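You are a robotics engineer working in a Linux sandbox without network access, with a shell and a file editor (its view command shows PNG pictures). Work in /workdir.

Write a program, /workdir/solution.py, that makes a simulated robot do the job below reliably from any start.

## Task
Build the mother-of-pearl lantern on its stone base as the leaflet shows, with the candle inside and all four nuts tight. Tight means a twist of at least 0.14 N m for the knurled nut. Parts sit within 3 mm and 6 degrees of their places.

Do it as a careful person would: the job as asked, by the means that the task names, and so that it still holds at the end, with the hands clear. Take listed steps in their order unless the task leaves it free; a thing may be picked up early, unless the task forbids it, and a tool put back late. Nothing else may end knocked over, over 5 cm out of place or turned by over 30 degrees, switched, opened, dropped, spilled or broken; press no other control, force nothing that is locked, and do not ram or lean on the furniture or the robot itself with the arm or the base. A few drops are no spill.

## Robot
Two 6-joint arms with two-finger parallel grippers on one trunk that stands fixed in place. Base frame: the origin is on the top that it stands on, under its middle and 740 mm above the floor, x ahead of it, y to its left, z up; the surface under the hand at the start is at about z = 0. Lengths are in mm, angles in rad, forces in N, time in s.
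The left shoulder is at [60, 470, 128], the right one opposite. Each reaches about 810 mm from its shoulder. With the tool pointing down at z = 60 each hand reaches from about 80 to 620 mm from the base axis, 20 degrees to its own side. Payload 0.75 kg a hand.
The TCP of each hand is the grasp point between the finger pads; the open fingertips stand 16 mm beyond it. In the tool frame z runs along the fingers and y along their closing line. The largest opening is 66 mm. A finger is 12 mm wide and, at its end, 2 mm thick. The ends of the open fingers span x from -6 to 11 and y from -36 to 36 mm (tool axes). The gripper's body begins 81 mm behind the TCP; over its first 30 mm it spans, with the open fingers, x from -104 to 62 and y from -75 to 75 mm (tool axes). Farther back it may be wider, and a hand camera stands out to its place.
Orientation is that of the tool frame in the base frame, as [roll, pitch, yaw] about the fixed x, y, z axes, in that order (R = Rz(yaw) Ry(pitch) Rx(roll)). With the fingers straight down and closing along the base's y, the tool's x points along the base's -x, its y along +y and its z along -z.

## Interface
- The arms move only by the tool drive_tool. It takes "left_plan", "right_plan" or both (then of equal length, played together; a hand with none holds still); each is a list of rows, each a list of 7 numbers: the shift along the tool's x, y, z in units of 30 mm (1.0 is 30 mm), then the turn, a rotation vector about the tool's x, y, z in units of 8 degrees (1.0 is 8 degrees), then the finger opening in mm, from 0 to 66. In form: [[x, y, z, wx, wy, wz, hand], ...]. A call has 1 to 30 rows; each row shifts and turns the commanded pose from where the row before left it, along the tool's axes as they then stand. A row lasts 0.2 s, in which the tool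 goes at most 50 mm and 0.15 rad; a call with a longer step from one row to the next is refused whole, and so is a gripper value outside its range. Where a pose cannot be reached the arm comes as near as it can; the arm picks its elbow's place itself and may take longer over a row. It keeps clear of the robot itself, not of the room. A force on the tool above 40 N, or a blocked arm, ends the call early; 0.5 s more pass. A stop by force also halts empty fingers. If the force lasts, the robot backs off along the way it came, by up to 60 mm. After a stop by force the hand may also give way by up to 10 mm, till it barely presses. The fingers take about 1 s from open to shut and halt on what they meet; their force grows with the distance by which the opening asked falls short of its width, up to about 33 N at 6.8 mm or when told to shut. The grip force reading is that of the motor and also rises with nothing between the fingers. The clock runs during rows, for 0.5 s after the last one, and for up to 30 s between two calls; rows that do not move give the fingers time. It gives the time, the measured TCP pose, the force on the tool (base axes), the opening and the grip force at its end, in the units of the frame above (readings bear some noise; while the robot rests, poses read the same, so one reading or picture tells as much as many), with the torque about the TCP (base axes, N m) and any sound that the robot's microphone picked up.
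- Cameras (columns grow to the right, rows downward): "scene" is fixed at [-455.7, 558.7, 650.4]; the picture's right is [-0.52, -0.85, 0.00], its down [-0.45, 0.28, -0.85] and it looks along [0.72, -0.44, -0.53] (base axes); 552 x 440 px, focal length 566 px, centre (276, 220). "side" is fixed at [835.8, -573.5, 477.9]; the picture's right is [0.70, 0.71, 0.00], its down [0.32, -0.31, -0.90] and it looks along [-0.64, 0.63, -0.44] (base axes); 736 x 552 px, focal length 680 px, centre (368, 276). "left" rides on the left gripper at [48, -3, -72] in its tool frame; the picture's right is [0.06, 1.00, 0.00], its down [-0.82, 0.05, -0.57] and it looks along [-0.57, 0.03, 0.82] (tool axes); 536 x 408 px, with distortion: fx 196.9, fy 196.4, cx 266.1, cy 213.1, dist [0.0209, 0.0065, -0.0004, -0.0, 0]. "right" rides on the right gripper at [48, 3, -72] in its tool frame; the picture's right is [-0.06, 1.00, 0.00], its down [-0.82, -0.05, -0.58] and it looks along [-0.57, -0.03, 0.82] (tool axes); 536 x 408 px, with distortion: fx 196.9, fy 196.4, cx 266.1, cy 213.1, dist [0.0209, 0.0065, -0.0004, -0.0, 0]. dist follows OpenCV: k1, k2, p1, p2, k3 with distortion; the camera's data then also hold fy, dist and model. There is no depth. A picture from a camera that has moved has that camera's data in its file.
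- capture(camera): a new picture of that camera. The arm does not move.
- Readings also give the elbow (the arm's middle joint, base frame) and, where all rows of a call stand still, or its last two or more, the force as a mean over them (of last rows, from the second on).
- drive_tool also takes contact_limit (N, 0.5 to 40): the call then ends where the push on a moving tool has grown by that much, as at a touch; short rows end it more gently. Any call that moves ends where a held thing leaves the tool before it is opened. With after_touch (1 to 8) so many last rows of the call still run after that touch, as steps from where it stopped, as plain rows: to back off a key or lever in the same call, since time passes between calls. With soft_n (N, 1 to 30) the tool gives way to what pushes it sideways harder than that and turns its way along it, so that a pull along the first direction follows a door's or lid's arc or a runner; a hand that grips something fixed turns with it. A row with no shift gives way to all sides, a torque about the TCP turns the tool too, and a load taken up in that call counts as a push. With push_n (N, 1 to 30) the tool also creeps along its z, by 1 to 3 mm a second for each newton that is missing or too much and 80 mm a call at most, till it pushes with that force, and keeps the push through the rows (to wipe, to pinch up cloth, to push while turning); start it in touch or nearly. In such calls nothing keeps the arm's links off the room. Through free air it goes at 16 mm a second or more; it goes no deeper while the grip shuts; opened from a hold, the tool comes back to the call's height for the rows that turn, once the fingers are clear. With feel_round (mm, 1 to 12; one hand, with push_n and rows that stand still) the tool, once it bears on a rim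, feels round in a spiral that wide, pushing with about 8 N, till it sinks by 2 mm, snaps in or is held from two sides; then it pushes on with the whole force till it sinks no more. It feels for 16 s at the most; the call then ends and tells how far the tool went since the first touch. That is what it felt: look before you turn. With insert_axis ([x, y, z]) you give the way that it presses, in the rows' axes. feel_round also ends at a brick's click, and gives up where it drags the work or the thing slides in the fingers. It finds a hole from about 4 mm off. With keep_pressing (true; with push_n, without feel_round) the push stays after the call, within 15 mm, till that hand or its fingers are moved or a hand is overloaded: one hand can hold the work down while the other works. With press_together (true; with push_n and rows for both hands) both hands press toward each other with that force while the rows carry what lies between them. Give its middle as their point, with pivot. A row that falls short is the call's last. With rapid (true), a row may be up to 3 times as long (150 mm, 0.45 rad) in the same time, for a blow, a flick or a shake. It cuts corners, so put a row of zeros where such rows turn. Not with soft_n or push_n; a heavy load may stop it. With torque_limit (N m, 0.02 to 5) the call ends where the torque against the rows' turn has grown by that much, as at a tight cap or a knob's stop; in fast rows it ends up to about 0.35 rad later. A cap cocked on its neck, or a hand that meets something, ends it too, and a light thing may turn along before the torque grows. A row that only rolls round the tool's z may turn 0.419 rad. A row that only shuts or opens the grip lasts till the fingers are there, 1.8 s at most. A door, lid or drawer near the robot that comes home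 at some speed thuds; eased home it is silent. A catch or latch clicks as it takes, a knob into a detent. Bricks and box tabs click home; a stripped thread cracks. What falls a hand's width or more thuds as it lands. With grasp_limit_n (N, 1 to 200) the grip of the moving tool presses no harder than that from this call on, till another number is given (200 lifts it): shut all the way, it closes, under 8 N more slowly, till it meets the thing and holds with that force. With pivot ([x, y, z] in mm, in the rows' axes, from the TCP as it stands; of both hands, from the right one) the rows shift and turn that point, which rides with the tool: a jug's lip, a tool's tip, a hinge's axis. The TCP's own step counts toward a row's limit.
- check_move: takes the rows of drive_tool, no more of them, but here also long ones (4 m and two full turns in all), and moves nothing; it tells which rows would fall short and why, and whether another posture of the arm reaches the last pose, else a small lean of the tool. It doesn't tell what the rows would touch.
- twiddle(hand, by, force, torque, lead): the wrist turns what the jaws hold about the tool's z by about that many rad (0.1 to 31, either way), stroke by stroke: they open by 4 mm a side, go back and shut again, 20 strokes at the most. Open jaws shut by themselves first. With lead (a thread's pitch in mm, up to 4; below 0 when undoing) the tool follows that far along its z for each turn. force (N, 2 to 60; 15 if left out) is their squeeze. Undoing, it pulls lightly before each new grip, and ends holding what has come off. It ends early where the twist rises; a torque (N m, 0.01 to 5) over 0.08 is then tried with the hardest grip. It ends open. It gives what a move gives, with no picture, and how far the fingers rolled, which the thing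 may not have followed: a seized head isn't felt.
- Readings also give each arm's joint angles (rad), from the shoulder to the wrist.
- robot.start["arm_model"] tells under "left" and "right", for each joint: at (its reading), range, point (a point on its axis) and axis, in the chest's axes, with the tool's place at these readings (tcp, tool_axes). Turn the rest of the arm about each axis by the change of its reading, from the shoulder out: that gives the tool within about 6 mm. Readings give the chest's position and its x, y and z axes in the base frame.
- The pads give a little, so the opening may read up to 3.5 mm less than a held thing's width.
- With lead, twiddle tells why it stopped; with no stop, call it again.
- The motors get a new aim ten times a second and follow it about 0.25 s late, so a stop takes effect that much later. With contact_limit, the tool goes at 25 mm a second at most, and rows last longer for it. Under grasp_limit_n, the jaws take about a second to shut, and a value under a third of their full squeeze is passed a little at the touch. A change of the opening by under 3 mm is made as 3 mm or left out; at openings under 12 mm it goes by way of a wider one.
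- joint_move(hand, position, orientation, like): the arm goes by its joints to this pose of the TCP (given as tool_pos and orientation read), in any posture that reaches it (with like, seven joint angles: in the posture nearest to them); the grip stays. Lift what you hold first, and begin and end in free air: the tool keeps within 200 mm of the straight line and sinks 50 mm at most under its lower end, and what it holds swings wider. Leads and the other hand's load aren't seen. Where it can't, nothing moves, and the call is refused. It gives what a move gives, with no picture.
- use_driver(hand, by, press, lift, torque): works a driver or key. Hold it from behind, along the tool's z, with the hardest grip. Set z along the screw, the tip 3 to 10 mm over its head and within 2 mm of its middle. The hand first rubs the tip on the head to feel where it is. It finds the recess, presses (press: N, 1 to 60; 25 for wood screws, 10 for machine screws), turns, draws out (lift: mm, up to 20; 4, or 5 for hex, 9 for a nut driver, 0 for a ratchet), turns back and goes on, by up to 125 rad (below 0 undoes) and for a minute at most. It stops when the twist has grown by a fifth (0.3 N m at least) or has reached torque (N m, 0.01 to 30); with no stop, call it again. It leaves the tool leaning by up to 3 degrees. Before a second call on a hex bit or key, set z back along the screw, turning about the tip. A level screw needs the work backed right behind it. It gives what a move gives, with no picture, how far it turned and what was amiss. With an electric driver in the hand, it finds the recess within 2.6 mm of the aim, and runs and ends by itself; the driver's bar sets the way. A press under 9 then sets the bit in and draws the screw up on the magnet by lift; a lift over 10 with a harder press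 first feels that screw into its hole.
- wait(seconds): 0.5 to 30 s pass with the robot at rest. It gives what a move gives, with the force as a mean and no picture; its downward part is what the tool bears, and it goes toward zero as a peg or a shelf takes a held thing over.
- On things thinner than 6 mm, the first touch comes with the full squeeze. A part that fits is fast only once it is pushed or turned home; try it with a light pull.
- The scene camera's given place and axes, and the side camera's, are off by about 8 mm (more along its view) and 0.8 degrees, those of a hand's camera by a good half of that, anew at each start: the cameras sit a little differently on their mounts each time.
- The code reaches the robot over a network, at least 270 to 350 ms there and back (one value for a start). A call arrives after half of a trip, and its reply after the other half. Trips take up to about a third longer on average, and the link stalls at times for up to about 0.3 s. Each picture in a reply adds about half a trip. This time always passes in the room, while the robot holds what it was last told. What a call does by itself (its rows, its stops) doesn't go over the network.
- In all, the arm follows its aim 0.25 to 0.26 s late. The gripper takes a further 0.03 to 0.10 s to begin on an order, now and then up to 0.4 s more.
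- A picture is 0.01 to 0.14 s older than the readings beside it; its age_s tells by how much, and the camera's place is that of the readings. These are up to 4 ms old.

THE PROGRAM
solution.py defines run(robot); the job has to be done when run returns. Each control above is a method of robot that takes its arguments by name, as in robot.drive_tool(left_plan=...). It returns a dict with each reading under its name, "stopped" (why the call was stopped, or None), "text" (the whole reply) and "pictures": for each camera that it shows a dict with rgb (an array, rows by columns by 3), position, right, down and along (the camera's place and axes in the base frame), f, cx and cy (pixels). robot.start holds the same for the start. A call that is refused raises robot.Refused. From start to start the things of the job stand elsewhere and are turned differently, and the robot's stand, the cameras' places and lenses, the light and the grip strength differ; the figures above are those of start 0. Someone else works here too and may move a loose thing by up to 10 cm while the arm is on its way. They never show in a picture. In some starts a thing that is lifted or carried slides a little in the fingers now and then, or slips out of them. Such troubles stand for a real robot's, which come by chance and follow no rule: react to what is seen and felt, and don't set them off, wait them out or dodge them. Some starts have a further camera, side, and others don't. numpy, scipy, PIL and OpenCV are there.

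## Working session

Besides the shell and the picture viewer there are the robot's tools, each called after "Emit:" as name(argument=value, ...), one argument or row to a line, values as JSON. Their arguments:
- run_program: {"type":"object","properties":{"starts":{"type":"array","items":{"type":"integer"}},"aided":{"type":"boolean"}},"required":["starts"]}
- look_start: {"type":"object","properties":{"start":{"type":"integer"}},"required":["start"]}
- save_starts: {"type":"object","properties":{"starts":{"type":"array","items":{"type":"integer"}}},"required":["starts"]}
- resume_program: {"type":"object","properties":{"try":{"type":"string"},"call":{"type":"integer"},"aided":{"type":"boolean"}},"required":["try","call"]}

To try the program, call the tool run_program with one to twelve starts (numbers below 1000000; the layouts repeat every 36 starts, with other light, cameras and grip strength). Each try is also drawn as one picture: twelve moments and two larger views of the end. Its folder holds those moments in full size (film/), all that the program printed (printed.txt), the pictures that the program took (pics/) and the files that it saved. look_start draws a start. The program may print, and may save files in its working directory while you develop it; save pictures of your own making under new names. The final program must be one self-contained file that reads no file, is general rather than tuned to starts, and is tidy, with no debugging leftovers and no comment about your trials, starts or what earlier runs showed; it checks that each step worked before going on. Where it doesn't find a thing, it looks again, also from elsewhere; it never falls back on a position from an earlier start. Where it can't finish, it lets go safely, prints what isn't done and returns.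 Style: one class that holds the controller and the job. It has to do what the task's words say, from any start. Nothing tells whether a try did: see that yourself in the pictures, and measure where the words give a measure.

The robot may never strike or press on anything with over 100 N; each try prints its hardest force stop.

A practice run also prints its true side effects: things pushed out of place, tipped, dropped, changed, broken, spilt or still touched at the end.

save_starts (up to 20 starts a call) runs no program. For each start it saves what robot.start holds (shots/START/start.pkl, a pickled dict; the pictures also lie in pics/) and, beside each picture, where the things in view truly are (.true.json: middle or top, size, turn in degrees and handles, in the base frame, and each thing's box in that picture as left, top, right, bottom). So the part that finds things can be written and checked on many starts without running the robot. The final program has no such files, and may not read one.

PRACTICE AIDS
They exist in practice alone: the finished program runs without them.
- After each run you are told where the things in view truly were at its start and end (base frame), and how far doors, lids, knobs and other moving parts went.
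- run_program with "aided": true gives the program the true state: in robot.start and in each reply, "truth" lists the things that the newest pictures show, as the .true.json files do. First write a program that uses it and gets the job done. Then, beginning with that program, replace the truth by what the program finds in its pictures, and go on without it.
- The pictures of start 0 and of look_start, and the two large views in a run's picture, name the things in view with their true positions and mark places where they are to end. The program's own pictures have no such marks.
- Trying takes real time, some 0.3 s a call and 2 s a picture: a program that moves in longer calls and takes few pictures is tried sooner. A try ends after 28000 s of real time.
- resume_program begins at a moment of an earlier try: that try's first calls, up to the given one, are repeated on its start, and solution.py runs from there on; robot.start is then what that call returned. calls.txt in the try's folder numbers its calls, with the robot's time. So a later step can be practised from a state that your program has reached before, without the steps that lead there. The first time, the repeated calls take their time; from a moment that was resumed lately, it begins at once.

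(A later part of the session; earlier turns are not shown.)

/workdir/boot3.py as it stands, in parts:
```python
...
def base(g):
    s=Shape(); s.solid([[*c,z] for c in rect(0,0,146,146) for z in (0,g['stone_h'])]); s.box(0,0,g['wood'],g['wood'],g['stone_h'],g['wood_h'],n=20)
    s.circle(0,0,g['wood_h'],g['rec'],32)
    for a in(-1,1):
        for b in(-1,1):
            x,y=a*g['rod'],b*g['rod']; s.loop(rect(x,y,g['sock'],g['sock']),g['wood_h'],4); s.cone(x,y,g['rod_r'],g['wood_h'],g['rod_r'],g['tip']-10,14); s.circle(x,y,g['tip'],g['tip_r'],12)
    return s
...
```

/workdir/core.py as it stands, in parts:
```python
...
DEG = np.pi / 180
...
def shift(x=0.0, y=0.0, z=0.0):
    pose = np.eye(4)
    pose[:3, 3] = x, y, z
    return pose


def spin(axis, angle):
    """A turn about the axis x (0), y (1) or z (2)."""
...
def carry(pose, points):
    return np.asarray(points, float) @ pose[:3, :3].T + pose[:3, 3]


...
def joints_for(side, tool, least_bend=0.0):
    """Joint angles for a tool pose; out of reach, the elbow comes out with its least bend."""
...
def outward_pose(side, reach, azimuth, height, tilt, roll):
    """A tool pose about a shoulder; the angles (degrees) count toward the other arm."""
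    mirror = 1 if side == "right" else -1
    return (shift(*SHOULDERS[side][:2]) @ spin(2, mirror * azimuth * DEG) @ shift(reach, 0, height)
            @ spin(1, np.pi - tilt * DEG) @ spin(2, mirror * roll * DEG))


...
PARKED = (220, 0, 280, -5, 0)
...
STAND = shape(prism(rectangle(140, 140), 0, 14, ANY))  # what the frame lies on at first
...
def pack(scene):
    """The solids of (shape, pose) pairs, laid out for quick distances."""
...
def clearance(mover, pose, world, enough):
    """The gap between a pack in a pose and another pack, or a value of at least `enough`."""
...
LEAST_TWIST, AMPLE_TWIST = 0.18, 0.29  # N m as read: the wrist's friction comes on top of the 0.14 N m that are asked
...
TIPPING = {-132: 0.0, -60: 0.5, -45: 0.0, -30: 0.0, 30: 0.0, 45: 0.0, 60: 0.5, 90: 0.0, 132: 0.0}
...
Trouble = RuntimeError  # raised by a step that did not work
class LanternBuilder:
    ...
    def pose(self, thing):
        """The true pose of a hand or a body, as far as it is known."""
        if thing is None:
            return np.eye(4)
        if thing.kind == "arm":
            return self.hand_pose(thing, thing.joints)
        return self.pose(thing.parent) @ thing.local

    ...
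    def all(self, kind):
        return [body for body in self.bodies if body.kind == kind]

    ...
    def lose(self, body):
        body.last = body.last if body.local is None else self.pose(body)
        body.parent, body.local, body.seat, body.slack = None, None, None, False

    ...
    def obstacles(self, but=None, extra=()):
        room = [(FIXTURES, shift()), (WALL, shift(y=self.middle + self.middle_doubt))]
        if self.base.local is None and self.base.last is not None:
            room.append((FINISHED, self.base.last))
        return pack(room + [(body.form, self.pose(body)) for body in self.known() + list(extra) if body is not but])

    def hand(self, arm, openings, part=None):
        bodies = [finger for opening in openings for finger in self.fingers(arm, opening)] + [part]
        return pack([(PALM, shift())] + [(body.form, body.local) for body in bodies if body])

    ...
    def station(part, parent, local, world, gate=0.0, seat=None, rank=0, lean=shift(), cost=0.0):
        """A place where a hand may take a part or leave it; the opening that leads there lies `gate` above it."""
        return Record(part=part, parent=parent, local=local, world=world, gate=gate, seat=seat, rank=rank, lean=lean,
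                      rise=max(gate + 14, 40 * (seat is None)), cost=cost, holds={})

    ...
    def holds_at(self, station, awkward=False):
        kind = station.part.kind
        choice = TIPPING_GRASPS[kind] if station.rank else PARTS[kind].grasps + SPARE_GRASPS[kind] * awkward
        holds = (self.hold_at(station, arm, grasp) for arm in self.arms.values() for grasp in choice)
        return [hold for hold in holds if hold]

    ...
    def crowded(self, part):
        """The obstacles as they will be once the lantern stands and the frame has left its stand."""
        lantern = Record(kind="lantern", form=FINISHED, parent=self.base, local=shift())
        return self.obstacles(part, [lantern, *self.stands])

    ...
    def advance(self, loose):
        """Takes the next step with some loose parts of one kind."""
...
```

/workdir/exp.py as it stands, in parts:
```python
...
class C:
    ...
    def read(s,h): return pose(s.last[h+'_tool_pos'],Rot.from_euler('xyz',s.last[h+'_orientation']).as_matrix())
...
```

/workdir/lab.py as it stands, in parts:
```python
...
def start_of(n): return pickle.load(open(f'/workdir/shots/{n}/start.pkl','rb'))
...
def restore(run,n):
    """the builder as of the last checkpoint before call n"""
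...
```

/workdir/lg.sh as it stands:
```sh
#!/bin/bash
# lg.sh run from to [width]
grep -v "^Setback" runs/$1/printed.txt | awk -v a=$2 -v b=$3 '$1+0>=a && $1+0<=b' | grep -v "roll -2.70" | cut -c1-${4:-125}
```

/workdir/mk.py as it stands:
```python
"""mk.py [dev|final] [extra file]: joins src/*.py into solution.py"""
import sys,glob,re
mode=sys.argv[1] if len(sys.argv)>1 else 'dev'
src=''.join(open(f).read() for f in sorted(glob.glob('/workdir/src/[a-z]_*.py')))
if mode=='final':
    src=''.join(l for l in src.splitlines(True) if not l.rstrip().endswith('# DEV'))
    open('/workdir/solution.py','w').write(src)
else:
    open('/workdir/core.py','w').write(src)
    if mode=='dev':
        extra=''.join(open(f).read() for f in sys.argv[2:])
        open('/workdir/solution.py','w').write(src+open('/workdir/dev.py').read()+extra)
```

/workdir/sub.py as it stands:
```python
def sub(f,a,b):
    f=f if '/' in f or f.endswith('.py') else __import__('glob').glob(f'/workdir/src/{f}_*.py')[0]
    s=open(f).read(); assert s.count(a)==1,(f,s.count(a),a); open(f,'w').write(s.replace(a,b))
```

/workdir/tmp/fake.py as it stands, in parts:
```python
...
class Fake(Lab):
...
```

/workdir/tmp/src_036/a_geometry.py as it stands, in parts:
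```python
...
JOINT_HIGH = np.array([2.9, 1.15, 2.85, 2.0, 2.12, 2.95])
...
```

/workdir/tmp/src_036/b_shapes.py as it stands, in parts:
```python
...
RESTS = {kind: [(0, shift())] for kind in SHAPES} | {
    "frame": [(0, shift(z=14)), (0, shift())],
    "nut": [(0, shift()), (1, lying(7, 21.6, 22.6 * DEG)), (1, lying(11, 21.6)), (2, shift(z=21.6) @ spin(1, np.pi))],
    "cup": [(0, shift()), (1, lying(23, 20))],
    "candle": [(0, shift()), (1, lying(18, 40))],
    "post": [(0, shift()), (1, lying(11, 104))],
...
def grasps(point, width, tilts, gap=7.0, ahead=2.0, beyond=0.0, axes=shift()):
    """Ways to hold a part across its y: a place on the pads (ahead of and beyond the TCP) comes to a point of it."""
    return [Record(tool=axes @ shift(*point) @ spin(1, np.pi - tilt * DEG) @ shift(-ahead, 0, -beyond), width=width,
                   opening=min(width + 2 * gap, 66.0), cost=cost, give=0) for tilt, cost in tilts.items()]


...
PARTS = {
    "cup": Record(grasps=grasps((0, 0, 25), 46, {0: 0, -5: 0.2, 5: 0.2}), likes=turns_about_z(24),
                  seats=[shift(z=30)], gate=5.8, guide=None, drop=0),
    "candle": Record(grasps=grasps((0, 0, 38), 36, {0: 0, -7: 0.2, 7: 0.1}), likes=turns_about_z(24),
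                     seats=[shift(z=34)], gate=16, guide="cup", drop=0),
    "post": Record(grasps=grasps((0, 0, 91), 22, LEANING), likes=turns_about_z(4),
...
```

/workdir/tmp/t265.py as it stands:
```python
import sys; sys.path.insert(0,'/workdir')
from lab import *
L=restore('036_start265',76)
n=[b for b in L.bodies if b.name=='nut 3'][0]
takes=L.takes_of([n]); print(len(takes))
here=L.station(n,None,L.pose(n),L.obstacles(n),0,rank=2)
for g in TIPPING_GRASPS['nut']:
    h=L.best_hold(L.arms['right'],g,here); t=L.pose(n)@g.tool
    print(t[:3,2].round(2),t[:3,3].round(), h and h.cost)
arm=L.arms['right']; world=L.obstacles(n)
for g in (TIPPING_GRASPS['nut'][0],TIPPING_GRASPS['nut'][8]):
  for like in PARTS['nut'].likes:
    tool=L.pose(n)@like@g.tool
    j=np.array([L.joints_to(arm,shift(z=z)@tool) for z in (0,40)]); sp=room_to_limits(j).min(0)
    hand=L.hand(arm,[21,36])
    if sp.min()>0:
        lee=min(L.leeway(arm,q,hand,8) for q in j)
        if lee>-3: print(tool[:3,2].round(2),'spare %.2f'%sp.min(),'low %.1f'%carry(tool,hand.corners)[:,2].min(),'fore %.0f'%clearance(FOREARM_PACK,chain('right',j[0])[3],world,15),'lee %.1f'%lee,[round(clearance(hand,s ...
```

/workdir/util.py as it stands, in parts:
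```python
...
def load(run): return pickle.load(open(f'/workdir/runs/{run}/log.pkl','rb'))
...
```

```bash
cd /workdir && grep -n "def finger_shape" -A14 src/b_shapes.py; cat > tmp/g2.py <<'EOF'
import sys; sys.path.insert(0,'/workdir')
from lab import *
L=restore('036_start265',76); arm=L.arms['right']; hand=L.hand(arm,[21,36])
ud=RESTS['nut'][3][1]; ly=RESTS['nut'][2][1]; ly1=RESTS['nut'][1][1]
for tilt in (-132,132,-150,150,180,120,-120):
    for z,b,a in ((12,11,2),(9,11,2),(12,14,2),(12,13,-1),(11,12,0)):
        g=grasps((0,0,z),22,{tilt:0},beyond=b,ahead=a)[0]
        out=[]
        for rest in (ud,ly,ly1):
            r=[(rest@like@g.tool) for like in PARTS['nut'].likes]; r=[t for t in r if t[2,2]<-0.45 and abs(t[2,1])<0.05]
            out.append('%5.1f'%carry(r[0],hand.corners)[:,2].min() if r else '   - ')
        k=inv(g.tool)
        print(tilt,(z,b,a),*out,'knurl ends in tool x,z',carry(k,np.array([[0,0,9.6],[0,0,18.8]]))[:,[0,2]].round(1).tolist())
EOF
python tmp/g2.py
```

```text
140:def finger_shape(sign):
141-    outer, inner = [(7.6, 3.2, 16), (17.8, 23.3, -33)], [(-1.1, -0.3, 16), (-20.7, 5.25, -35)]
142-    blade = outer + inner + [(-1.5, 3.2, 16), (-13, 23.3, -33), (7.6, -0.3, 16), (19, 5.25, -35)]
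143-    knuckle = [(x, y, z) for y, z, xs in ((5.3, -35, (-21, 22)), (23, -33, (-16, 18)), (28, -43, (-22, 24)),
144-                                          (28, -57, (-24, 26)), (7, -57, (-27, 30)), (6.5, -45, (-27, 30))) for x in xs]
145-    outer, inner, blade, knuckle = (np.array(points) * [1, sign, 1] for points in (outer, inner, blade, knuckle))
146-    return shape(solid(blade, DARK) + solid(knuckle, DARK) + prism(rectangle(44, 22, 0, 18 * sign), -77, -57, DARK)
147-                 + lines([outer[0], inner[0]], [outer.mean(0), inner[1]]))
148-
149-
150-SHAPES = {
151-    "base": base_shape(),
152-    "leaflet": leaflet_shape(),
153-    "post rack": shape(block(rectangle(50, 220), 0, 12, PINE)
154-                       + [peg for y in (-81, -27, 27, 81) for peg in prism(circle(3, 0, y, 4), 12, 38, PINE)]),
-132 (12, 11, 2)   2.1   4.9    -  knurl ends in tool x,z [[0.2, 9.4], [7.1, 15.6]]
-132 (9, 11, 2)   5.1   4.9    -  knurl ends in tool x,z [[2.4, 11.4], [9.3, 17.6]]
-132 (12, 14, 2)   4.1   7.2    -  knurl ends in tool x,z [[0.2, 12.4], [7.1, 18.6]]
-132 (12, 13, -1)   1.2   8.4    -  knurl ends in tool x,z [[-2.8, 11.4], [4.1, 17.6]]
-132 (11, 12, 0)   2.3   7.0    -  knurl ends in tool x,z [[-1.0, 11.1], [5.8, 17.2]]
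132 (12, 11, 2)  -2.9   3.5    -  knurl ends in tool x,z [[3.8, 9.4], [-3.1, 15.6]]
132 (9, 11, 2)   0.1   3.5    -  knurl ends in tool x,z [[1.6, 11.4], [-5.3, 17.6]]
132 (12, 14, 2)  -0.9   5.8    -  knurl ends in tool x,z [[3.8, 12.4], [-3.1, 18.6]]
132 (12, 13, -1)   0.6   3.0    -  knurl ends in tool x,z [[0.8, 11.4], [-6.1, 17.6]]
132 (11, 12, 0)   0.2   2.9    -  knurl ends in tool x,z [[1.0, 11.1], [-5.8, 17.2]]
-150 (12, 11, 2)   2.5 -31.3    -  knurl ends in tool x,z [[0.8, 8.9], [5.4, 16.9]]
-150 (9, 11, 2)   5.5 -31.3    -  knurl ends in tool x,z [[2.3, 11.5], [6.9, 19.5]]
-150 (12, 14, 2)   5.1 -29.8    -  knurl ends in tool x,z [[0.8, 11.9], [5.4, 19.9]]
-150 (12, 13, -1)   2.7 -27.7    -  knurl ends in tool x,z [[-2.2, 10.9], [2.4, 18.9]]
-150 (11, 12, 0)   3.3 -29.1    -  knurl ends in tool x,z [[-0.7, 10.8], [3.9, 18.8]]
150 (12, 11, 2)   3.5  -1.0    -  knurl ends in tool x,z [[3.2, 8.9], [-1.4, 16.9]]
150 (9, 11, 2)   6.5  -1.0    -  knurl ends in tool x,z [[1.7, 11.5], [-2.9, 19.5]]
150 (12, 14, 2)   6.1   0.5    -  knurl ends in tool x,z [[3.2, 11.9], [-1.4, 19.9]]
150 (12, 13, -1)   6.8  -2.6    -  knurl ends in tool x,z [[0.2, 10.9], [-4.4, 18.9]]
150 (11, 12, 0)   6.4  -2.2    -  knurl ends in tool x,z [[0.7, 10.8], [-3.9, 18.8]]
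180 (12, 11, 2)   4.6    -     -  knurl ends in tool x,z [[2.0, 8.6], [2.0, 17.8]]
180 (9, 11, 2)   7.6    -     -  knurl ends in tool x,z [[2.0, 11.6], [2.0, 20.8]]
180 (12, 14, 2)   7.6    -     -  knurl ends in tool x,z [[2.0, 11.6], [2.0, 20.8]]
180 (12, 13, -1)   6.6    -     -  knurl ends in tool x,z [[-1.0, 10.6], [-1.0, 19.8]]
180 (11, 12, 0)   6.6    -     -  knurl ends in tool x,z [[0.0, 10.6], [0.0, 19.8]]
120 (12, 11, 2) -32.7   3.9   3.6 knurl ends in tool x,z [[4.1, 9.8], [-3.9, 14.4]]
120 (9, 11, 2) -29.7   3.9   2.4 knurl ends in tool x,z [[1.5, 11.3], [-6.5, 15.9]]
120 (12, 14, 2) -31.2   6.5   5.4 knurl ends in tool x,z [[4.1, 12.8], [-3.9, 17.4]]
120 (12, 13, -1) -29.1   4.1   2.4 knurl ends in tool x,z [[1.1, 11.8], [-6.9, 16.4]]
120 (11, 12, 0) -29.5   3.7   2.2 knurl ends in tool x,z [[1.2, 11.3], [-6.8, 15.9]]
-120 (12, 11, 2)  -2.4   4.9 -13.0 knurl ends in tool x,z [[-0.1, 9.8], [7.9, 14.4]]
-120 (9, 11, 2)   0.6   4.9 -14.2 knurl ends in tool x,z [[2.5, 11.3], [10.5, 15.9]]
-120 (12, 14, 2)  -0.9   7.5 -11.2 knurl ends in tool x,z [[-0.1, 12.8], [7.9, 17.4]]
-120 (12, 13, -1)  -4.0   8.2  -9.4 knurl ends in tool x,z [[-3.1, 11.8], [4.9, 16.4]]
-120 (11, 12, 0)  -2.6   6.8 -11.2 knurl ends in tool x,z [[-1.2, 11.3], [6.8, 15.9]]
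```

```bash
cd /workdir && python - <<'EOF'
from sub import sub
sub('b','''    "nut": grasps((0, 0, 12), 22, TIPPING, beyond=11)
''','''    "nut": grasps((0, 0, 12), 22, TIPPING | {138: 0.0, 156: 0.5, 180: 0.5, -156: 0.5}, beyond=11)
''')
EOF
python mk.py core; cat > tmp/fallen2.py <<'EOF'
import sys; sys.path[:0]=['/workdir','/workdir/tmp']
from fake import *
by=pickle.load(open('/workdir/tmp/by36.pkl','rb'))
def setup(kind,seed,verbose=False):
    rng=np.random.default_rng(seed); lay=by[seed%36]
    L=Fake(start_of(0)); L.key='x%d'%seed; L.verbose=verbose; L.rows=L.moves_=0; L.log=[]
    for b in L.bodies:
        if b.name in lay: b.local=lay[b.name]
    for a in L.arms.values(): a.joints=joints_for(a.side,outward_pose(a.side,*PARKED))
    L.middle,L.middle_doubt=L.base.local[1,3],0
    L.stands=[Record(kind="stand",form=STAND,parent=None,local=shift(z=-14)@L.all('frame')[0].local)]
    parts=L.all(kind); p=parts[rng.integers(len(parts))]
    early=not all(h.cost>1.5 for h in L.holds_at(L.station(p,None,p.local,L.crowded(p))))
    late=early and kind in('nut','cowl')
    if late:
        for k in PARTS:
            if k==kind: break
            for i,b in enumerate(L.all(k)): b.parent,b.local,b.seat=L.base,PARTS[k].seats[i],i
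    no=int(rng.integers(len(RESTS[kind]))) if len(RESTS[kind])<4 else int(rng.choice([0,1,1,1,2,3,3]))
    rank,rest=RESTS[kind][no]; home=L.pose(p)[:2,3]
    while True:
        a=rng.uniform(0,6.28); xy=home+rng.uniform(50,110)*np.array([np.cos(a),np.sin(a)])
        T=shift(*xy)@spin(2,rng.uniform(0,6.28))@rest
        if clearance(pack([(p.form,shift())]),T,L.obstacles(p,L.stands),5)>=5 and abs(xy[1]-L.middle)<600 and xy[0]>-20: break
    p.parent,p.local,p.rank=None,T,rank
    return L,p,no,late
def trial(kind,seed,verbose=False):
    L,p,no,late=setup(kind,seed,verbose); T=p.local; gap=clearance(pack([(p.form,shift())]),T,L.obstacles(p,L.stands),60)
    t=time.time(); steps=0
    try:
        while (p.rank or p.seat is None and steps<2) and steps<14:
            L.advance([p]); steps+=1
        r='ok' if not p.rank else 'LOOP'
    except (RuntimeError,SystemError) as e: r=str(e)
    return '%s rest %d late %d at %s gap %.0f yaw %.0f: %s steps %d %.0fs  '%(kind,no,late,T[:2,3].round(),gap,np.degrees(np.arctan2(T[1,2],T[0,2])),r,steps,time.time()-t)+' '.join(L.log)
if __name__=='__main__':
    kind=sys.argv[1]
    for seed in (range(int(sys.argv[2]),int(sys.argv[3])) if ',' not in sys.argv[2] else map(int,sys.argv[2].strip(',').split(','))):
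        print(seed,trial(kind,seed,sys.argv[-1]=='v'),flush=True)
EOF
python tmp/t265.py | head -1
(timeout 500 python tmp/fallen2.py nut 0 60 > tmp/n1.txt 2>&1 & timeout 500 python tmp/fallen2.py nut 60 120 > tmp/n2.txt 2>&1; wait); cat tmp/n1.txt tmp/n2.txt | wc -l; grep -hv ": ok" tmp/n1.txt tmp/n2.txt | cut -c1-150
```

```text
3
110
2 nut rest 1 late 1 at [ 23. -81.] gap 15 yaw 33: no hand can bring a nut to its place steps 0 0s  
16 nut rest 1 late 0 at [ 213. -444.] gap 23 yaw -71: no hand can bring a nut to its place steps 0 0s  
29 nut rest 0 late 0 at [  38. -318.] gap 40 yaw 0: the right hand has no free way steps 0 3s  
61 nut rest 1 late 1 at [ 108. -325.] gap 29 yaw -105: no hand can bring a nut to its place steps 0 0s  
62 nut rest 2 late 0 at [ 182. -421.] gap 22 yaw 85: the right hand has no free way steps 0 2s  
67 nut rest 1 late 1 at [ 192. -142.] gap 10 yaw 107: no hand can bring a nut to its place steps 0 0s  
69 nut rest 2 late 0 at [  99. -344.] gap 8 yaw -116: no hand can bring a nut to its place steps 0 0s  
87 nut rest 1 late 1 at [ 247. -463.] gap 8 yaw 173: no hand can bring a nut to its place steps 0 0s  
89 nut rest 2 late 1 at [73.  0.] gap 15 yaw -80: no hand can bring a nut to its place steps 0 0s  
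99 nut rest 1 late 0 at [ 470. -142.] gap 6 yaw 111: no hand can bring a nut to its place steps 0 0s  
100 nut rest 3 late 1 at [ 160. -404.] gap 5 yaw 15: no hand can bring a nut to its place steps 0 1s  
102 nut rest 1 late 0 at [254. -10.] gap 6 yaw -2: no hand can bring a nut to its place steps 0 0s  
```

```bash
cd /workdir && python - <<'EOF'
from sub import sub
sub('g','''        """The holds that take any of some parts; awkward ones use spare grasps, and may tip the part as they close."""
        takes = []
        for part in parts:
            world = self.obstacles(part)
            for tip in (0, -1, 1) if awkward and not part.rank else (0,):
                lean = shift(z=12) @ spin(0, tip * (4 if part.parent else 9) * DEG) @ shift(z=-12)
                here = self.station(part, None, self.pose(part), world, part.gate,
                                    rank=part.rank, lean=lean, cost=1.5 * abs(tip))
''','''        """The holds that take any of some parts; awkward ones use spare grasps, and may turn the part as they close."""
        takes = []
        for part in parts:
            world, play = self.obstacles(part), 4 if part.parent else 9
            if part.rank:
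                play = 22 * (part.kind == "nut")
            for tip in (0, -1, 1) if awkward and play else (0,):
                lean = shift(z=12) @ spin(0, tip * play * DEG) @ shift(z=-12)
                here = self.station(part, None, self.pose(part), world, part.gate,
                                    rank=part.rank, lean=lean, cost=1.5 * abs(tip))
''')
EOF
python mk.py core; (timeout 500 python tmp/fallen2.py nut 2,16,61,67,69 > tmp/n1.txt 2>&1 & timeout 500 python tmp/fallen2.py nut 87,89,99,100,102 > tmp/n2.txt 2>&1; wait); cat tmp/n1.txt tmp/n2.txt | cut -c1-170
```

```text
2 nut rest 1 late 1 at [ 23. -81.] gap 15 yaw 33: ok steps 4 15s  nut 4R90* nut 4L-45*
16 nut rest 1 late 0 at [ 213. -444.] gap 23 yaw -71: ok steps 2 5s  nut 3R30*
61 nut rest 1 late 1 at [ 108. -325.] gap 29 yaw -105: ok steps 4 11s  nut 2R90* nut 2R-45*
67 nut rest 1 late 1 at [ 192. -142.] gap 10 yaw 107: ok steps 4 15s  nut 4R72* nut 4R-45*
69 nut rest 2 late 0 at [  99. -344.] gap 8 yaw -116: no hand can bring a nut to its place steps 0 0s  
87 nut rest 1 late 1 at [ 247. -463.] gap 8 yaw 173: ok steps 4 11s  nut 3R90* nut 3L-45*
89 nut rest 2 late 1 at [73.  0.] gap 15 yaw -80: ok steps 2 5s  nut 4R-45*
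99 nut rest 1 late 0 at [ 470. -142.] gap 6 yaw 111: no hand can bring a nut to its place steps 0 0s  
100 nut rest 3 late 1 at [ 160. -404.] gap 5 yaw 15: no hand can bring a nut to its place steps 0 1s  
102 nut rest 1 late 0 at [254. -10.] gap 6 yaw -2: no hand can bring a nut to its place steps 0 1s  
```

```bash
cd /workdir && grep -n "base (" runs/036_start261/printed.txt | sed -E 's/share [0-9.]+ //' | awk '{print}' | cut -c1-120 | awk 'NR%2==1' | head -70; grep "discover base" runs/036_start261/printed.txt | cut -c1-60; grep -h "tight at" runs/036_start2*/printed.txt | cut -c1-90 | awk 'NR%4==0'
```

```text
288: 750   nut at 6.0 [  3.3  -1.  -28.5] base (322.7 -49.1 0.0 | 0.0 0.0 0.3)
290: 754   nut at 5.7 [ 0.2 -0.4 -0.9] base (322.6 -49.2 0.0 | 0.0 0.0 0.2)
294: 762   nut at 5.1 [ 1.5 -0.3 -2.3] base (322.3 -48.9 0.0 | 0.0 0.0 -0.1)
298: 770   nut at 4.3 [ 1.6  0.1 -3.6] base (322.0 -48.5 0.0 | 0.0 0.0 -0.3)
302: 778   nut at 3.4 [ 2.1 -1.2 -4.5] base (321.7 -48.3 0.0 | 0.0 0.0 -0.6)
306: 786   nut at 2.5 [ 1.4  0.2 -4.1] base (321.1 -47.6 0.0 | 0.0 0.0 -1.3)
308: 790   nut at 2.4 [ 0.9  0.1 -1.4] base (321.0 -47.5 0.0 | 0.0 0.0 -1.3)
312: 798   nut at 1.5 [ 0.6  0.9 -1.2] base (320.2 -46.7 0.0 | 0.0 0.0 -2.1)
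316: 808   nut at 0.7 [ 1.3 -0.6 -3.1] base (320.0 -46.5 0.0 | 0.0 0.0 -2.3)
340: 837   nut at 0.7 [ 0.8  0.2 -0.8] base (319.9 -46.5 0.0 | 0.0 0.0 -2.5)
386: 891   tight at 0.7, twist 0.264 base (319.8 -46.6 0.0 | 0.0 0.0 -2.6)
403: 926   nut at 6.0 [ 2.  -0.1 -0.8] base (319.0 -46.2 0.0 | 0.0 0.0 -2.7)
405: 930   nut at 5.9 [-2.3 -0.3 -2.7] base (319.0 -46.0 0.0 | 0.0 0.0 -2.7)
407: 934   nut at 5.9 [ 0.9 -0.7  8.5] base (319.1 -46.2 0.0 | 0.0 0.0 -2.7)
411: 944   nut at 5.1 [0.9 0.7 3.5] base (318.2 -44.9 0.0 | 0.0 0.0 -3.8)
413: 948   nut at 5.0 [ 1.4 -0.6 -3.9] base (318.1 -44.8 0.0 | 0.0 0.0 -3.8)
415: 952   nut at 4.9 [ 1.  -0.6 -3.3] base (318.1 -44.7 0.0 | 0.0 0.0 -3.8)
419: 962   nut at 4.1 [ 3.1 -1.1 -6.2] base (316.1 -42.1 0.0 | 0.0 0.0 -6.1)
421: 966   nut at 4.0 [ 0.8 -1.7 -4.1] base (316.1 -42.1 0.0 | 0.0 0.0 -6.1)
425: 974   nut at 3.4 [ -1.1   1.4 -11.1] base (314.0 -39.3 0.0 | 0.0 0.0 -8.6)
427: 978   nut at 3.2 [ 1.6 -0.1 -2.5] base (313.9 -39.3 0.0 | 0.0 0.0 -8.7)
431: 986   nut at 2.7 [ 1.4  0.6 -4.6] base (311.9 -37.4 0.0 | 0.0 0.0 -10.0)
435: 994   nut at 2.0 [ 3.1  1.8 -1. ] base (309.1 -36.2 0.0 | 0.0 0.0 -10.7)
437: 998   nut at 1.7 [ 0.7  0.  -0.9] base (309.1 -36.0 0.0 | 0.0 0.0 -10.7)
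441:1006   nut at 0.9 [ 3.3 -1.2 -4.3] base (307.2 -33.9 0.0 | 0.0 0.0 -12.3)
465:1035   nut at 0.8 [  5.2  14.9 -14.4] base (302.4 -27.4 0.0 | 0.0 0.0 -16.8)
467:1039   nut at 0.6 [ 1.   0.2 -2.7] base (302.6 -27.2 0.0 | 0.0 0.0 -16.8)
491:1068   nut at 0.9 [ 4.   1.2 -2.1] base (302.6 -27.2 0.0 | 0.0 0.0 -16.8)
493:1072   nut at 0.8 [ 0.8  0.4 -1.7] base (302.7 -27.2 0.0 | 0.0 0.0 -16.8)
517:1101   nut at 0.8 [ 2.  -0.3  1.2] base (302.9 -27.1 0.0 | 0.0 0.0 -16.7)
519:1105   nut at 0.7 [-0.4 -0.7 -0.1] base (302.8 -27.1 0.0 | 0.0 0.0 -16.7)
568:1188   nut at 5.6 [  1.7  -0.2 -24.9] base (301.6 -28.2 0.0 | 0.0 0.0 -17.5)
572:1196   nut at 4.8 [ 0.9 -1.  -0.1] base (302.1 -28.7 0.0 | 0.0 0.0 -17.8)
578:1208   nut at 3.4 [ 0.8 -3.1 -3.7] base (303.4 -29.0 0.0 | 0.0 0.0 -17.5)
582:1216   nut at 2.5 [ 0.7 -1.9 -0.3] base (303.6 -28.9 0.0 | 0.0 0.0 -17.2)
586:1224   nut at 1.7 [ 0.7  0.1 -2.3] base (303.6 -29.0 0.0 | 0.0 0.0 -17.3)
590:1232   nut at 0.8 [ 0.1 -0.1  1.2] base (304.2 -28.9 0.0 | 0.0 0.0 -16.8)
634:1305   nut at 6.1 [  2.8   1.2 -18.2] base (305.8 -29.8 0.0 | 0.0 0.0 -18.0)
636:1309   nut at 6.0 [ 1.5  0.2 -5.4] base (305.8 -29.8 0.0 | 0.0 0.0 -18.1)
640:1317   nut at 5.3 [ 1.1  0.6 -0.8] base (305.7 -29.9 0.0 | 0.0 0.0 -18.1)
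642:1321   nut at 5.2 [ 1.1  0.7 -6.5] base (305.9 -29.6 0.0 | 0.0 0.0 -18.1)
644:1325   nut at 5.1 [-0.1 -0.5 -2.7] base (305.8 -29.6 0.0 | 0.0 0.0 -18.1)
648:1333   nut at 4.3 [-0.1  0.4  4.9] base (306.0 -29.9 0.0 | 0.0 0.0 -18.2)
652:1341   nut at 3.5 [ 1.1  1.1 -4.7] base (306.0 -29.9 0.0 | 0.0 0.0 -18.3)
656:1349   nut at 2.7 [0.7 0.1 5.2] base (306.7 -30.7 0.0 | 0.0 0.0 -19.0)
658:1353   nut at 2.5 [-0.1  0.5 -2.3] base (306.6 -30.8 0.0 | 0.0 0.0 -19.0)
664:1365   nut at 1.1 [ 0.5  0.5 -4.4] base (306.6 -30.9 0.0 | 0.0 0.0 -19.1)
688:1394   nut at 1.0 [0.1 0.2 2.6] base (307.0 -31.6 0.0 | 0.0 0.0 -19.7)
712:1423   nut at 0.9 [-0.6 -0.5 -1.6] base (307.0 -31.7 0.0 | 0.0 0.0 -19.8)
  54 discover base 1 [326. -48.   0.] [0. 0. 1.] rank 0 [0.5
1013   tight at 0.5, twist 0.300 base (279.1 -58.4 0.0 | 0.0 0.0 -7.4)
1040   tight at 0.6, twist 0.297 base (324.5 -104.2 0.0 | 0.0 0.0 -3.6)
1175   tight at 0.4, twist 0.292 base (337.4 -5.7 0.0 | 0.0 0.0 -4.3)
1450   tight at 1.0, twist 0.281 base (307.4 -32.2 0.0 | 0.0 0.0 -20.3)
1029   tight at 0.5, twist 0.294 base (321.8 -1.1 0.0 | 0.0 0.0 -4.8)
1121   tight at 0.6, twist 0.293 base (275.4 -58.8 0.0 | 0.0 0.0 -1.6)
 995   tight at 0.9, twist 0.299 base (323.1 108.4 0.0 | 0.0 0.0 2.9)
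1167   tight at 0.6, twist 0.299 base (325.9 -100.7 0.0 | 0.0 0.0 0.4)
1067   tight at 0.8, twist 0.302 base (327.0 2.1 0.0 | 0.0 0.0 5.7)
1129   tight at 0.1, twist 0.293 base (336.7 -1.2 0.0 | 0.0 0.0 -0.3)
1090   tight at 0.3, twist 0.299 base (329.4 -8.1 0.0 | 0.0 0.0 -4.1)
```

```bash
cd /workdir && cat > tmp/drag2.py <<'EOF'
import re,glob,numpy as np
R=[]
for d in sorted(glob.glob('/workdir/runs/0[23]*_start*')):
    if int(d.split('/')[-1][:3])<28 or not glob.glob(d+'/printed.txt'): continue
    T=open(d+'/printed.txt').read()
    B=[np.array((m[0]+' '+m[1]).split(),float) for m in re.findall(r'base \(([-\d. ]+)\|([-\d. ]+)\)',T)]
    if len(B)<10: continue
    R.append((np.hypot(*(B[-1]-B[0])[:2]),B[-1][5]-B[0][5],d[-12:],B[0][:2].round()))
R.sort(key=lambda r:-r[0]-abs(r[1]))
print(len(R)); 
for r in R[:14]: print('%.0f mm %.0f deg'%r[:2],*r[2:])
print(np.percentile([r[0] for r in R],[50,75,90]),np.percentile([abs(r[1]) for r in R],[50,75,90]))
EOF
python tmp/drag2.py; ./lg.sh 036_start261 895 1040 150 | grep -v "roll -[12]\.[0-6]\|roll -1" | head -60
```

```text
57
45 mm 17 deg 035_start254 [281. -55.]
23 mm -21 deg 036_start261 [323. -49.]
13 mm -8 deg 033_start231 [332.   3.]
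12 mm -8 deg 028_start215 [324. -50.]
17 mm -3 deg 033_start228 [324. 105.]
12 mm -6 deg 029_start220 [ 339. -102.]
13 mm -4 deg 029_start219 [ 332. -100.]
15 mm -1 deg 028_start194 [329. -99.]
14 mm -2 deg 033_start238 [331. -53.]
10 mm -6 deg 035_start244 [282. -52.]
12 mm -3 deg 028_start214 [ 329. -100.]
8 mm -7 deg 029_start223 [ 330. -101.]
13 mm -1 deg 035_start257 [328.  -2.]
11 mm -3 deg 033_start235 [331. -98.]
[ 6.11310069 10.04041832 13.22561938] [2.7  4.9  6.42]
 895 confirm 1.000838154292886 1.000838154292886
 897 take miss [2.5 1.2 2.6] [0.  0.4 0. ] share 1.00
 899 take miss [-0.9 -0.9 -2.6] [-0.2 -0.  -0.2] share 1.01
 901 take miss [ 1.3 -0.9  1.9] [ 0.1 -0.1 -0. ] share 1.06
 902 gripped 20.8 of 22.0 21.7
 904 held (-2.2 -0.1 -2.9 | 0.1 -0.5 0.0) share 0.75
 904 LEAVE nut 4 right tilt -1 [278.  -1. 145.] seat 3 q [ 1.14  0.61  0.89 -0.04  1.62 -2.7 ] cost 1.8 drop 0
 909   to 13.5: (0.7 0.9 9.6 | 0.1 -0.2 -0.1) share 0.64 (-0.2 -0.0 0.2 | -0.1 -0.1 -0.0)
 911   to 4.0: (1.0 0.1 6.2 | -0.1 -0.3 0.0) share 0.64 (-0.1 -0.1 0.1 | -0.2 0.1 -0.0)
 912   roll 2.70 -> 2.693 20.8 [-2.1, 0.6, -7.5] twist 0.04 
 913   pull 3.5 [-10.5, -21.3, -8.1] rise -0.5
 914   pull 7 [-7.8, -19.4, -23.0] rise 3.2
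 916   pulled (-0.8 0.2 5.6 | -1.4 -1.3 -87.6)
 919 left (0.2 0.0 6.2 | -0.1 0.0 138.7) share 0.91
 924   nut at 6.0 share 0.75 [  1.4   0.4 -26.3] base (319.0 -46.2 0.0 | 0.0 0.0 -2.7)
 926   nut at 6.0 share 0.94 [ 2.  -0.1 -0.8] base (319.0 -46.2 0.0 | 0.0 0.0 -2.7)
 928   nut at 5.9 share 0.95 [ 1.3  0.  -2.2] base (319.0 -46.2 0.0 | 0.0 0.0 -2.7)
 930   nut at 5.9 share 0.95 [-2.3 -0.3 -2.7] base (319.0 -46.0 0.0 | 0.0 0.0 -2.7)
 932   nut at 5.9 share 0.94 [ 0.3 -0.8 -3.4] base (319.0 -46.1 0.0 | 0.0 0.0 -2.7)
 934   nut at 5.9 share 0.93 [ 0.9 -0.7  8.5] base (319.1 -46.2 0.0 | 0.0 0.0 -2.7)
 939   roll 2.70 -> 2.697 20.8 [3.9, 11.0, 1.7] twist 0.04 
 942   nut at 5.1 share 0.93 [ 0.8  1.3 -3.4] base (318.1 -44.7 0.0 | 0.0 0.0 -3.7)
 944   nut at 5.1 share 0.87 [0.9 0.7 3.5] base (318.2 -44.9 0.0 | 0.0 0.0 -3.8)
 946   nut at 5.0 share 0.90 [ 1.4 -0.4 -3.4] base (318.1 -44.9 0.0 | 0.0 0.0 -3.8)
 948   nut at 5.0 share 0.95 [ 1.4 -0.6 -3.9] base (318.1 -44.8 0.0 | 0.0 0.0 -3.8)
 950   nut at 4.9 share 0.97 [ 1.2 -0.6 -4.4] base (318.1 -44.8 0.0 | 0.0 0.0 -3.8)
 952   nut at 4.9 share 1.00 [ 1.  -0.6 -3.3] base (318.1 -44.7 0.0 | 0.0 0.0 -3.8)
 957   roll 2.70 -> 2.691 20.8 [-1.9, -0.6, 0.2] twist 0.09 
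 960   nut at 4.2 share 0.87 [ -0.3   1.7 -10.3] base (316.0 -42.2 0.0 | 0.0 0.0 -6.1)
 962   nut at 4.1 share 0.91 [ 3.1 -1.1 -6.2] base (316.1 -42.1 0.0 | 0.0 0.0 -6.1)
 964   nut at 4.1 share 0.94 [ 2.5 -0.3 -3.8] base (316.1 -42.2 0.0 | 0.0 0.0 -6.1)
 966   nut at 4.0 share 0.98 [ 0.8 -1.7 -4.1] base (316.1 -42.1 0.0 | 0.0 0.0 -6.1)
 968   nut at 4.0 share 0.97 [ 0.6 -1.2 -3. ] base (316.1 -42.2 0.0 | 0.0 0.0 -6.1)
 971   roll 2.70 -> 2.691 20.8 [5.0, 14.2, 3.7] twist 0.09 
 974   nut at 3.4 share 0.94 [ -1.1   1.4 -11.1] base (314.0 -39.3 0.0 | 0.0 0.0 -8.6)
 976   nut at 3.3 share 0.92 [ 2.8 -0.7 -5.4] base (313.9 -39.3 0.0 | 0.0 0.0 -8.6)
 978   nut at 3.2 share 0.89 [ 1.6 -0.1 -2.5] base (313.9 -39.3 0.0 | 0.0 0.0 -8.7)
 980   nut at 3.2 share 0.97 [ 0.6 -1.2 -2.1] base (313.9 -39.3 0.0 | 0.0 0.0 -8.7)
 983   roll 2.70 -> 2.690 20.8 [5.0, 12.4, 0.3] twist 0.04 
 986   nut at 2.7 share 0.91 [ 1.4  0.6 -4.6] base (311.9 -37.4 0.0 | 0.0 0.0 -10.0)
 988   nut at 2.6 share 0.89 [ 0.9  0.6 -1.6] base (311.8 -37.4 0.0 | 0.0 0.0 -10.0)
 991   roll 2.70 -> 2.690 20.8 [1.9, 9.9, -0.5] twist 0.06 
 994   nut at 2.0 share 0.84 [ 3.1  1.8 -1. ] base (309.1 -36.2 0.0 | 0.0 0.0 -10.7)
 996   nut at 1.8 share 0.90 [ 1.8 -0.2 -3.5] base (309.0 -36.0 0.0 | 0.0 0.0 -10.7)
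 998   nut at 1.7 share 0.85 [ 0.7  0.  -0.9] base (309.1 -36.0 0.0 | 0.0 0.0 -10.7)
1001   roll 2.70 -> 2.691 20.5 [6.0, 16.3, 5.4] twist 0.05 
1004   nut at 1.0 share 0.89 [ 0.8  1.3 -4.6] base (307.2 -33.9 0.0 | 0.0 0.0 -12.3)
1006   nut at 0.9 share 0.88 [ 3.3 -1.2 -4.3] base (307.2 -33.9 0.0 | 0.0 0.0 -12.3)
1008   nut at 0.9 share 0.86 [ 0.5 -0.7 -3.2] base (307.1 -33.9 0.0 | 0.0 0.0 -12.3)
1011   roll 2.70 -> -0.778 0.0 [2.9, 5.4, 2.8] twist 0.03 STOP
1013   roll -0.75 -> -0.752 0.0 [1.9, 1.0, -1.9] twist -0.01 
1014   roll -0.72 -> -0.726 0.0 [4.2, 7.6, 3.7] twist 0.07 
1015   roll -0.70 -> -0.698 0.0 [8.9, 17.1, 7.7] twist 0.05 
1016   roll -0.67 -> -0.682 0.0 [9.3, 20.4, 8.4] twist 0.03 
1017   roll -0.65 -> -0.653 0.0 [3.5, 8.9, 1.8] twist 0.00 
1018   roll -0.62 -> -0.625 0.0 [5.7, 8.9, 0.9] twist 0.00 
1019   roll -0.60 -> -0.600 0.0 [4.6, 7.4, 1.8] twist 0.06 
1020   roll -0.57 -> -0.578 0.0 [9.0, 19.6, 6.6] twist -0.00 
1021   roll -0.55 -> -0.552 0.0 [9.2, 18.1, 4.9] twist 0.02 
1022   roll -0.52 -> -0.527 0.0 [4.2, 8.2, 1.9] twist 0.00 
```

```bash
cd /workdir && grep -h -A2 " pull 3.5" runs/036_start2*/printed.txt | grep -v "^--" | awk '/pull 3.5/{if(l)print l; l=""} /pull 3.5|pull 7/{l=l" | "$3" F"$6" r"$8} /pulled/{l=l" z"$5} END{print l}' | tr -d ']' | paste - - ; grep -h "second chance" runs/036_start2*/printed.txt | tr '\n' ' '; grep -h -B3 -A1 " STOP " runs/036_start268/printed.txt | cut -c1-200 | head -12; grep -n "^class\|^Record\|Record =" src/*.py
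```

```text
 | 3.5 F-22.2 r1.2 z4.8	 | 3.5 F-22.2 r-0.0 z6.0
 | 3.5 F-9.3 r-1.0 | 7 F-23.5 r1.5 z6.4	 | 3.5 F-14.8 r-0.9 | 7 F-21.6 r2.1 z3.6
 | 3.5 F-10.2 r0.3 | 7 F-22.0 r1.2 z4.2	 | 3.5 F-9.0 r-0.3 | 7 F-23.1 r1.8 z3.8
 | 3.5 F-20.3 r0.4 z4.1	 | 3.5 F-12.7 r0.1 | 7 F-23.6 r1.4 z5.4
 | 3.5 F-8.9 r0.0 | 7 F-23.3 r0.7 z5.7	 | 3.5 F-24.0 r0.6 z4.7
 | 3.5 F-9.2 r-1.1 | 7 F-11.6 r0.4 z6.1	 | 3.5 F-12.3 r0.5 | 7 F12.2 r-0.3 z5.1
 | 3.5 F-18.1 r2.9 z6.6	 | 3.5 F-8.1 r-0.5 | 7 F-23.0 r3.2 z5.6
 | 3.5 F-10.3 r-0.0 | 7 F-20.7 r2.7 z4.4	 | 3.5 F-9.7 r3.7 | 7 F-8.7 r5.6 z15.0
 | 3.5 F-9.3 r1.2 | 7 F-9.9 r5.8 z13.7	 | 3.5 F-6.5 r0.1 | 7 F-22.1 r2.6 z1.3
 | 3.5 F-20.5 r0.0 z4.7	 | 3.5 F-8.3 r3.7 | 7 F-6.7 r5.6 z13.5
 | 3.5 F-4.1 r-0.3 | 7 F-22.9 r1.6 z2.5	 | 3.5 F-12.5 r-1.0 | 7 F-15.0 r0.5 z5.3
 | 3.5 F-11.8 r0.6 | 7 F-6.2 r-0.8 z5.5	 | 3.5 F-11.8 r0.0 | 7 F-22.9 r1.2 z5.6
 | 3.5 F-9.2 r0.3 | 7 F-19.5 r1.8 z5.2	 | 3.5 F-10.8 r-0.1 | 7 F-17.0 r1.1 z5.3
 | 3.5 F-10.0 r2.2 | 7 F-10.1 r4.1 z14.6	 | 3.5 F-10.9 r-0.6 | 7 F-25.3 r2.1 z6.1
 | 3.5 F-18.8 r0.6 z5.3	 | 3.5 F-16.1 r0.4 | 7 F-23.2 r1.3 z5.0
 | 3.5 F-13.5 r0.5 | 7 F-16.1 r0.2 z5.2	 | 3.5 F-11.5 r-0.3 | 7 F-24.2 r1.2 z7.2
 | 3.5 F-10.3 r0.4 | 7 F-23.9 r2.0 z4.9	 | 3.5 F-21.1 r-0.2 z5.0
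 | 3.5 F-10.5 r0.4 | 7 F-16.2 r0.8 z6.2	 | 3.5 F-11.1 r0.4 | 7 F-19.2 r1.6 z4.6
 | 3.5 F-11.7 r0.2 | 7 F-24.6 r4.5 z7.1	 | 3.5 F-10.4 r-0.7 | 7 F-24.5 r2.0 z4.8
 | 3.5 F-22.1 r0.6 z6.2	 | 3.5 F-10.2 r-0.7 | 7 F-20.0 r1.9 z6.6
 | 3.5 F-9.3 r0.6 | 7 F-23.1 r0.2 z5.4	 | 3.5 F-24.6 r1.5 z6.0
 | 3.5 F-16.2 r-0.2 z6.0	 | 3.5 F-12.2 r-0.3 | 7 F-20.7 r-0.2 z5.9
 | 3.5 F-23.7 r2.0 z6.6	 | 3.5 F-20.0 r0.9 z4.0
 | 3.5 F-10.1 r0.4 | 7 F-13.4 r0.4 z5.5	 | 3.5 F-8.3 r1.0 | 7 F-2.4 r3.8 z11.8
 | 3.5 F-11.8 r-0.8 | 7 F-24.4 r1.4 z5.5	
 102 second chance 0.014377937725034227  118 second chance 0.012209412999194712   57 second chance 0.03650192341283341 1033 second chance 0.008876384226248925   57 second chance 0.0618553090980843   76 second chance 0.0304853998565133  115 second chance 0.002076088934840185  867   to 4.0: (0.1 0.1 6.8 | -0.3 -0.2 -0.1) share 0.44 (0.1 -0.1 -0.1 | -0.2 0.5 -0.0)
 868   roll 2.70 -> 2.693 20.5 [8.2, 7.3, -2.4] twist 0.08 
 869   pull 3.5 [-17.7, -23.8, -16.2] rise -0.2
 870 STOP stopped in row 3 (right hand): the force on the tool passed its limit at 40 N (the readings are from after the stop); the commanded pose is now the measured one [377. -49. 172.]
 874   pulled (0.6 1.0 6.0 | -1.1 -0.2 -101.9)
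--
1135 take miss [ 2.5  1.2 -0.6] [-0.1 -0.2  0.4] share 0.61
1137 take miss [-1.1 -0.7  0.2] [-0.2 -0.2 -0.1] share 0.66
1138 gripped 16.8 of 18.4 27.1
1139 STOP stopped in row 6 (left hand): the held thing left the tool; the commanded pose is now the measured one [404. 466.  76.]
1141 TROUBLE the cowl slipped out of the fingers
src/d_filter.py:13:class LanternBuilder:
```

```bash
cd /workdir && python - <<'EOF'
from sub import sub
sub('d','''            width=0, regrip=False, handled=0, tried=[]))''','''            width=0, regrip=False, waits=False, handled=0, tried=[]))''')
sub('h','''        """The parts that the next step is about."""
        undone = self.undone()
        urgent = [part for part in undone if part.regrip or part.slack or part.rank]
        return urgent[:1] or [part for part in undone if part.kind == undone[0].kind]
''','''        """The parts that the next step is about; one that no hand got at waits for as long as the leaflet allows."""
        undone = self.undone()
        urgent = [part for part in undone if (part.regrip or part.slack or part.rank) and not part.waits]
        due = [part for part in undone if part.kind == undone[0].kind]
        return urgent[:1] or [part for part in due if not part.waits] or due[:1]
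''')
sub('h','''        if not move:
            raise Trouble(f"no hand can bring a {loose[0].kind} to its place")
''','''        if not move:
            if loose[0].waits and loose[0].parent is None:
                self.lose(loose[0])  # a new look may show that it rests in another way
            loose[0].waits = True
            raise Trouble(f"no hand can bring a {loose[0].kind} to its place")
''')
sub('h','''        arm.held, part.width, part.seat = part, arm.opening, None
''','''        arm.held, part.width, part.seat, part.waits = part, arm.opening, None, False
''')
sub('h','''        twists, highest = [], 0.0
        while len(twists) < 20 and arm.aim[5] < JOINT_HIGH[5] and highest < AMPLE_TWIST:
''','''        twists, highest = [], 0.0
        while len(twists) < 20 and arm.aim[5] < JOINT_HIGH[5] and highest < AMPLE_TWIST and arm.opening > 10:
''')
EOF
python mk.py core; grep -n "Record" src/a_geometry.py | head -3
```

```text
9:from types import SimpleNamespace as Record
```

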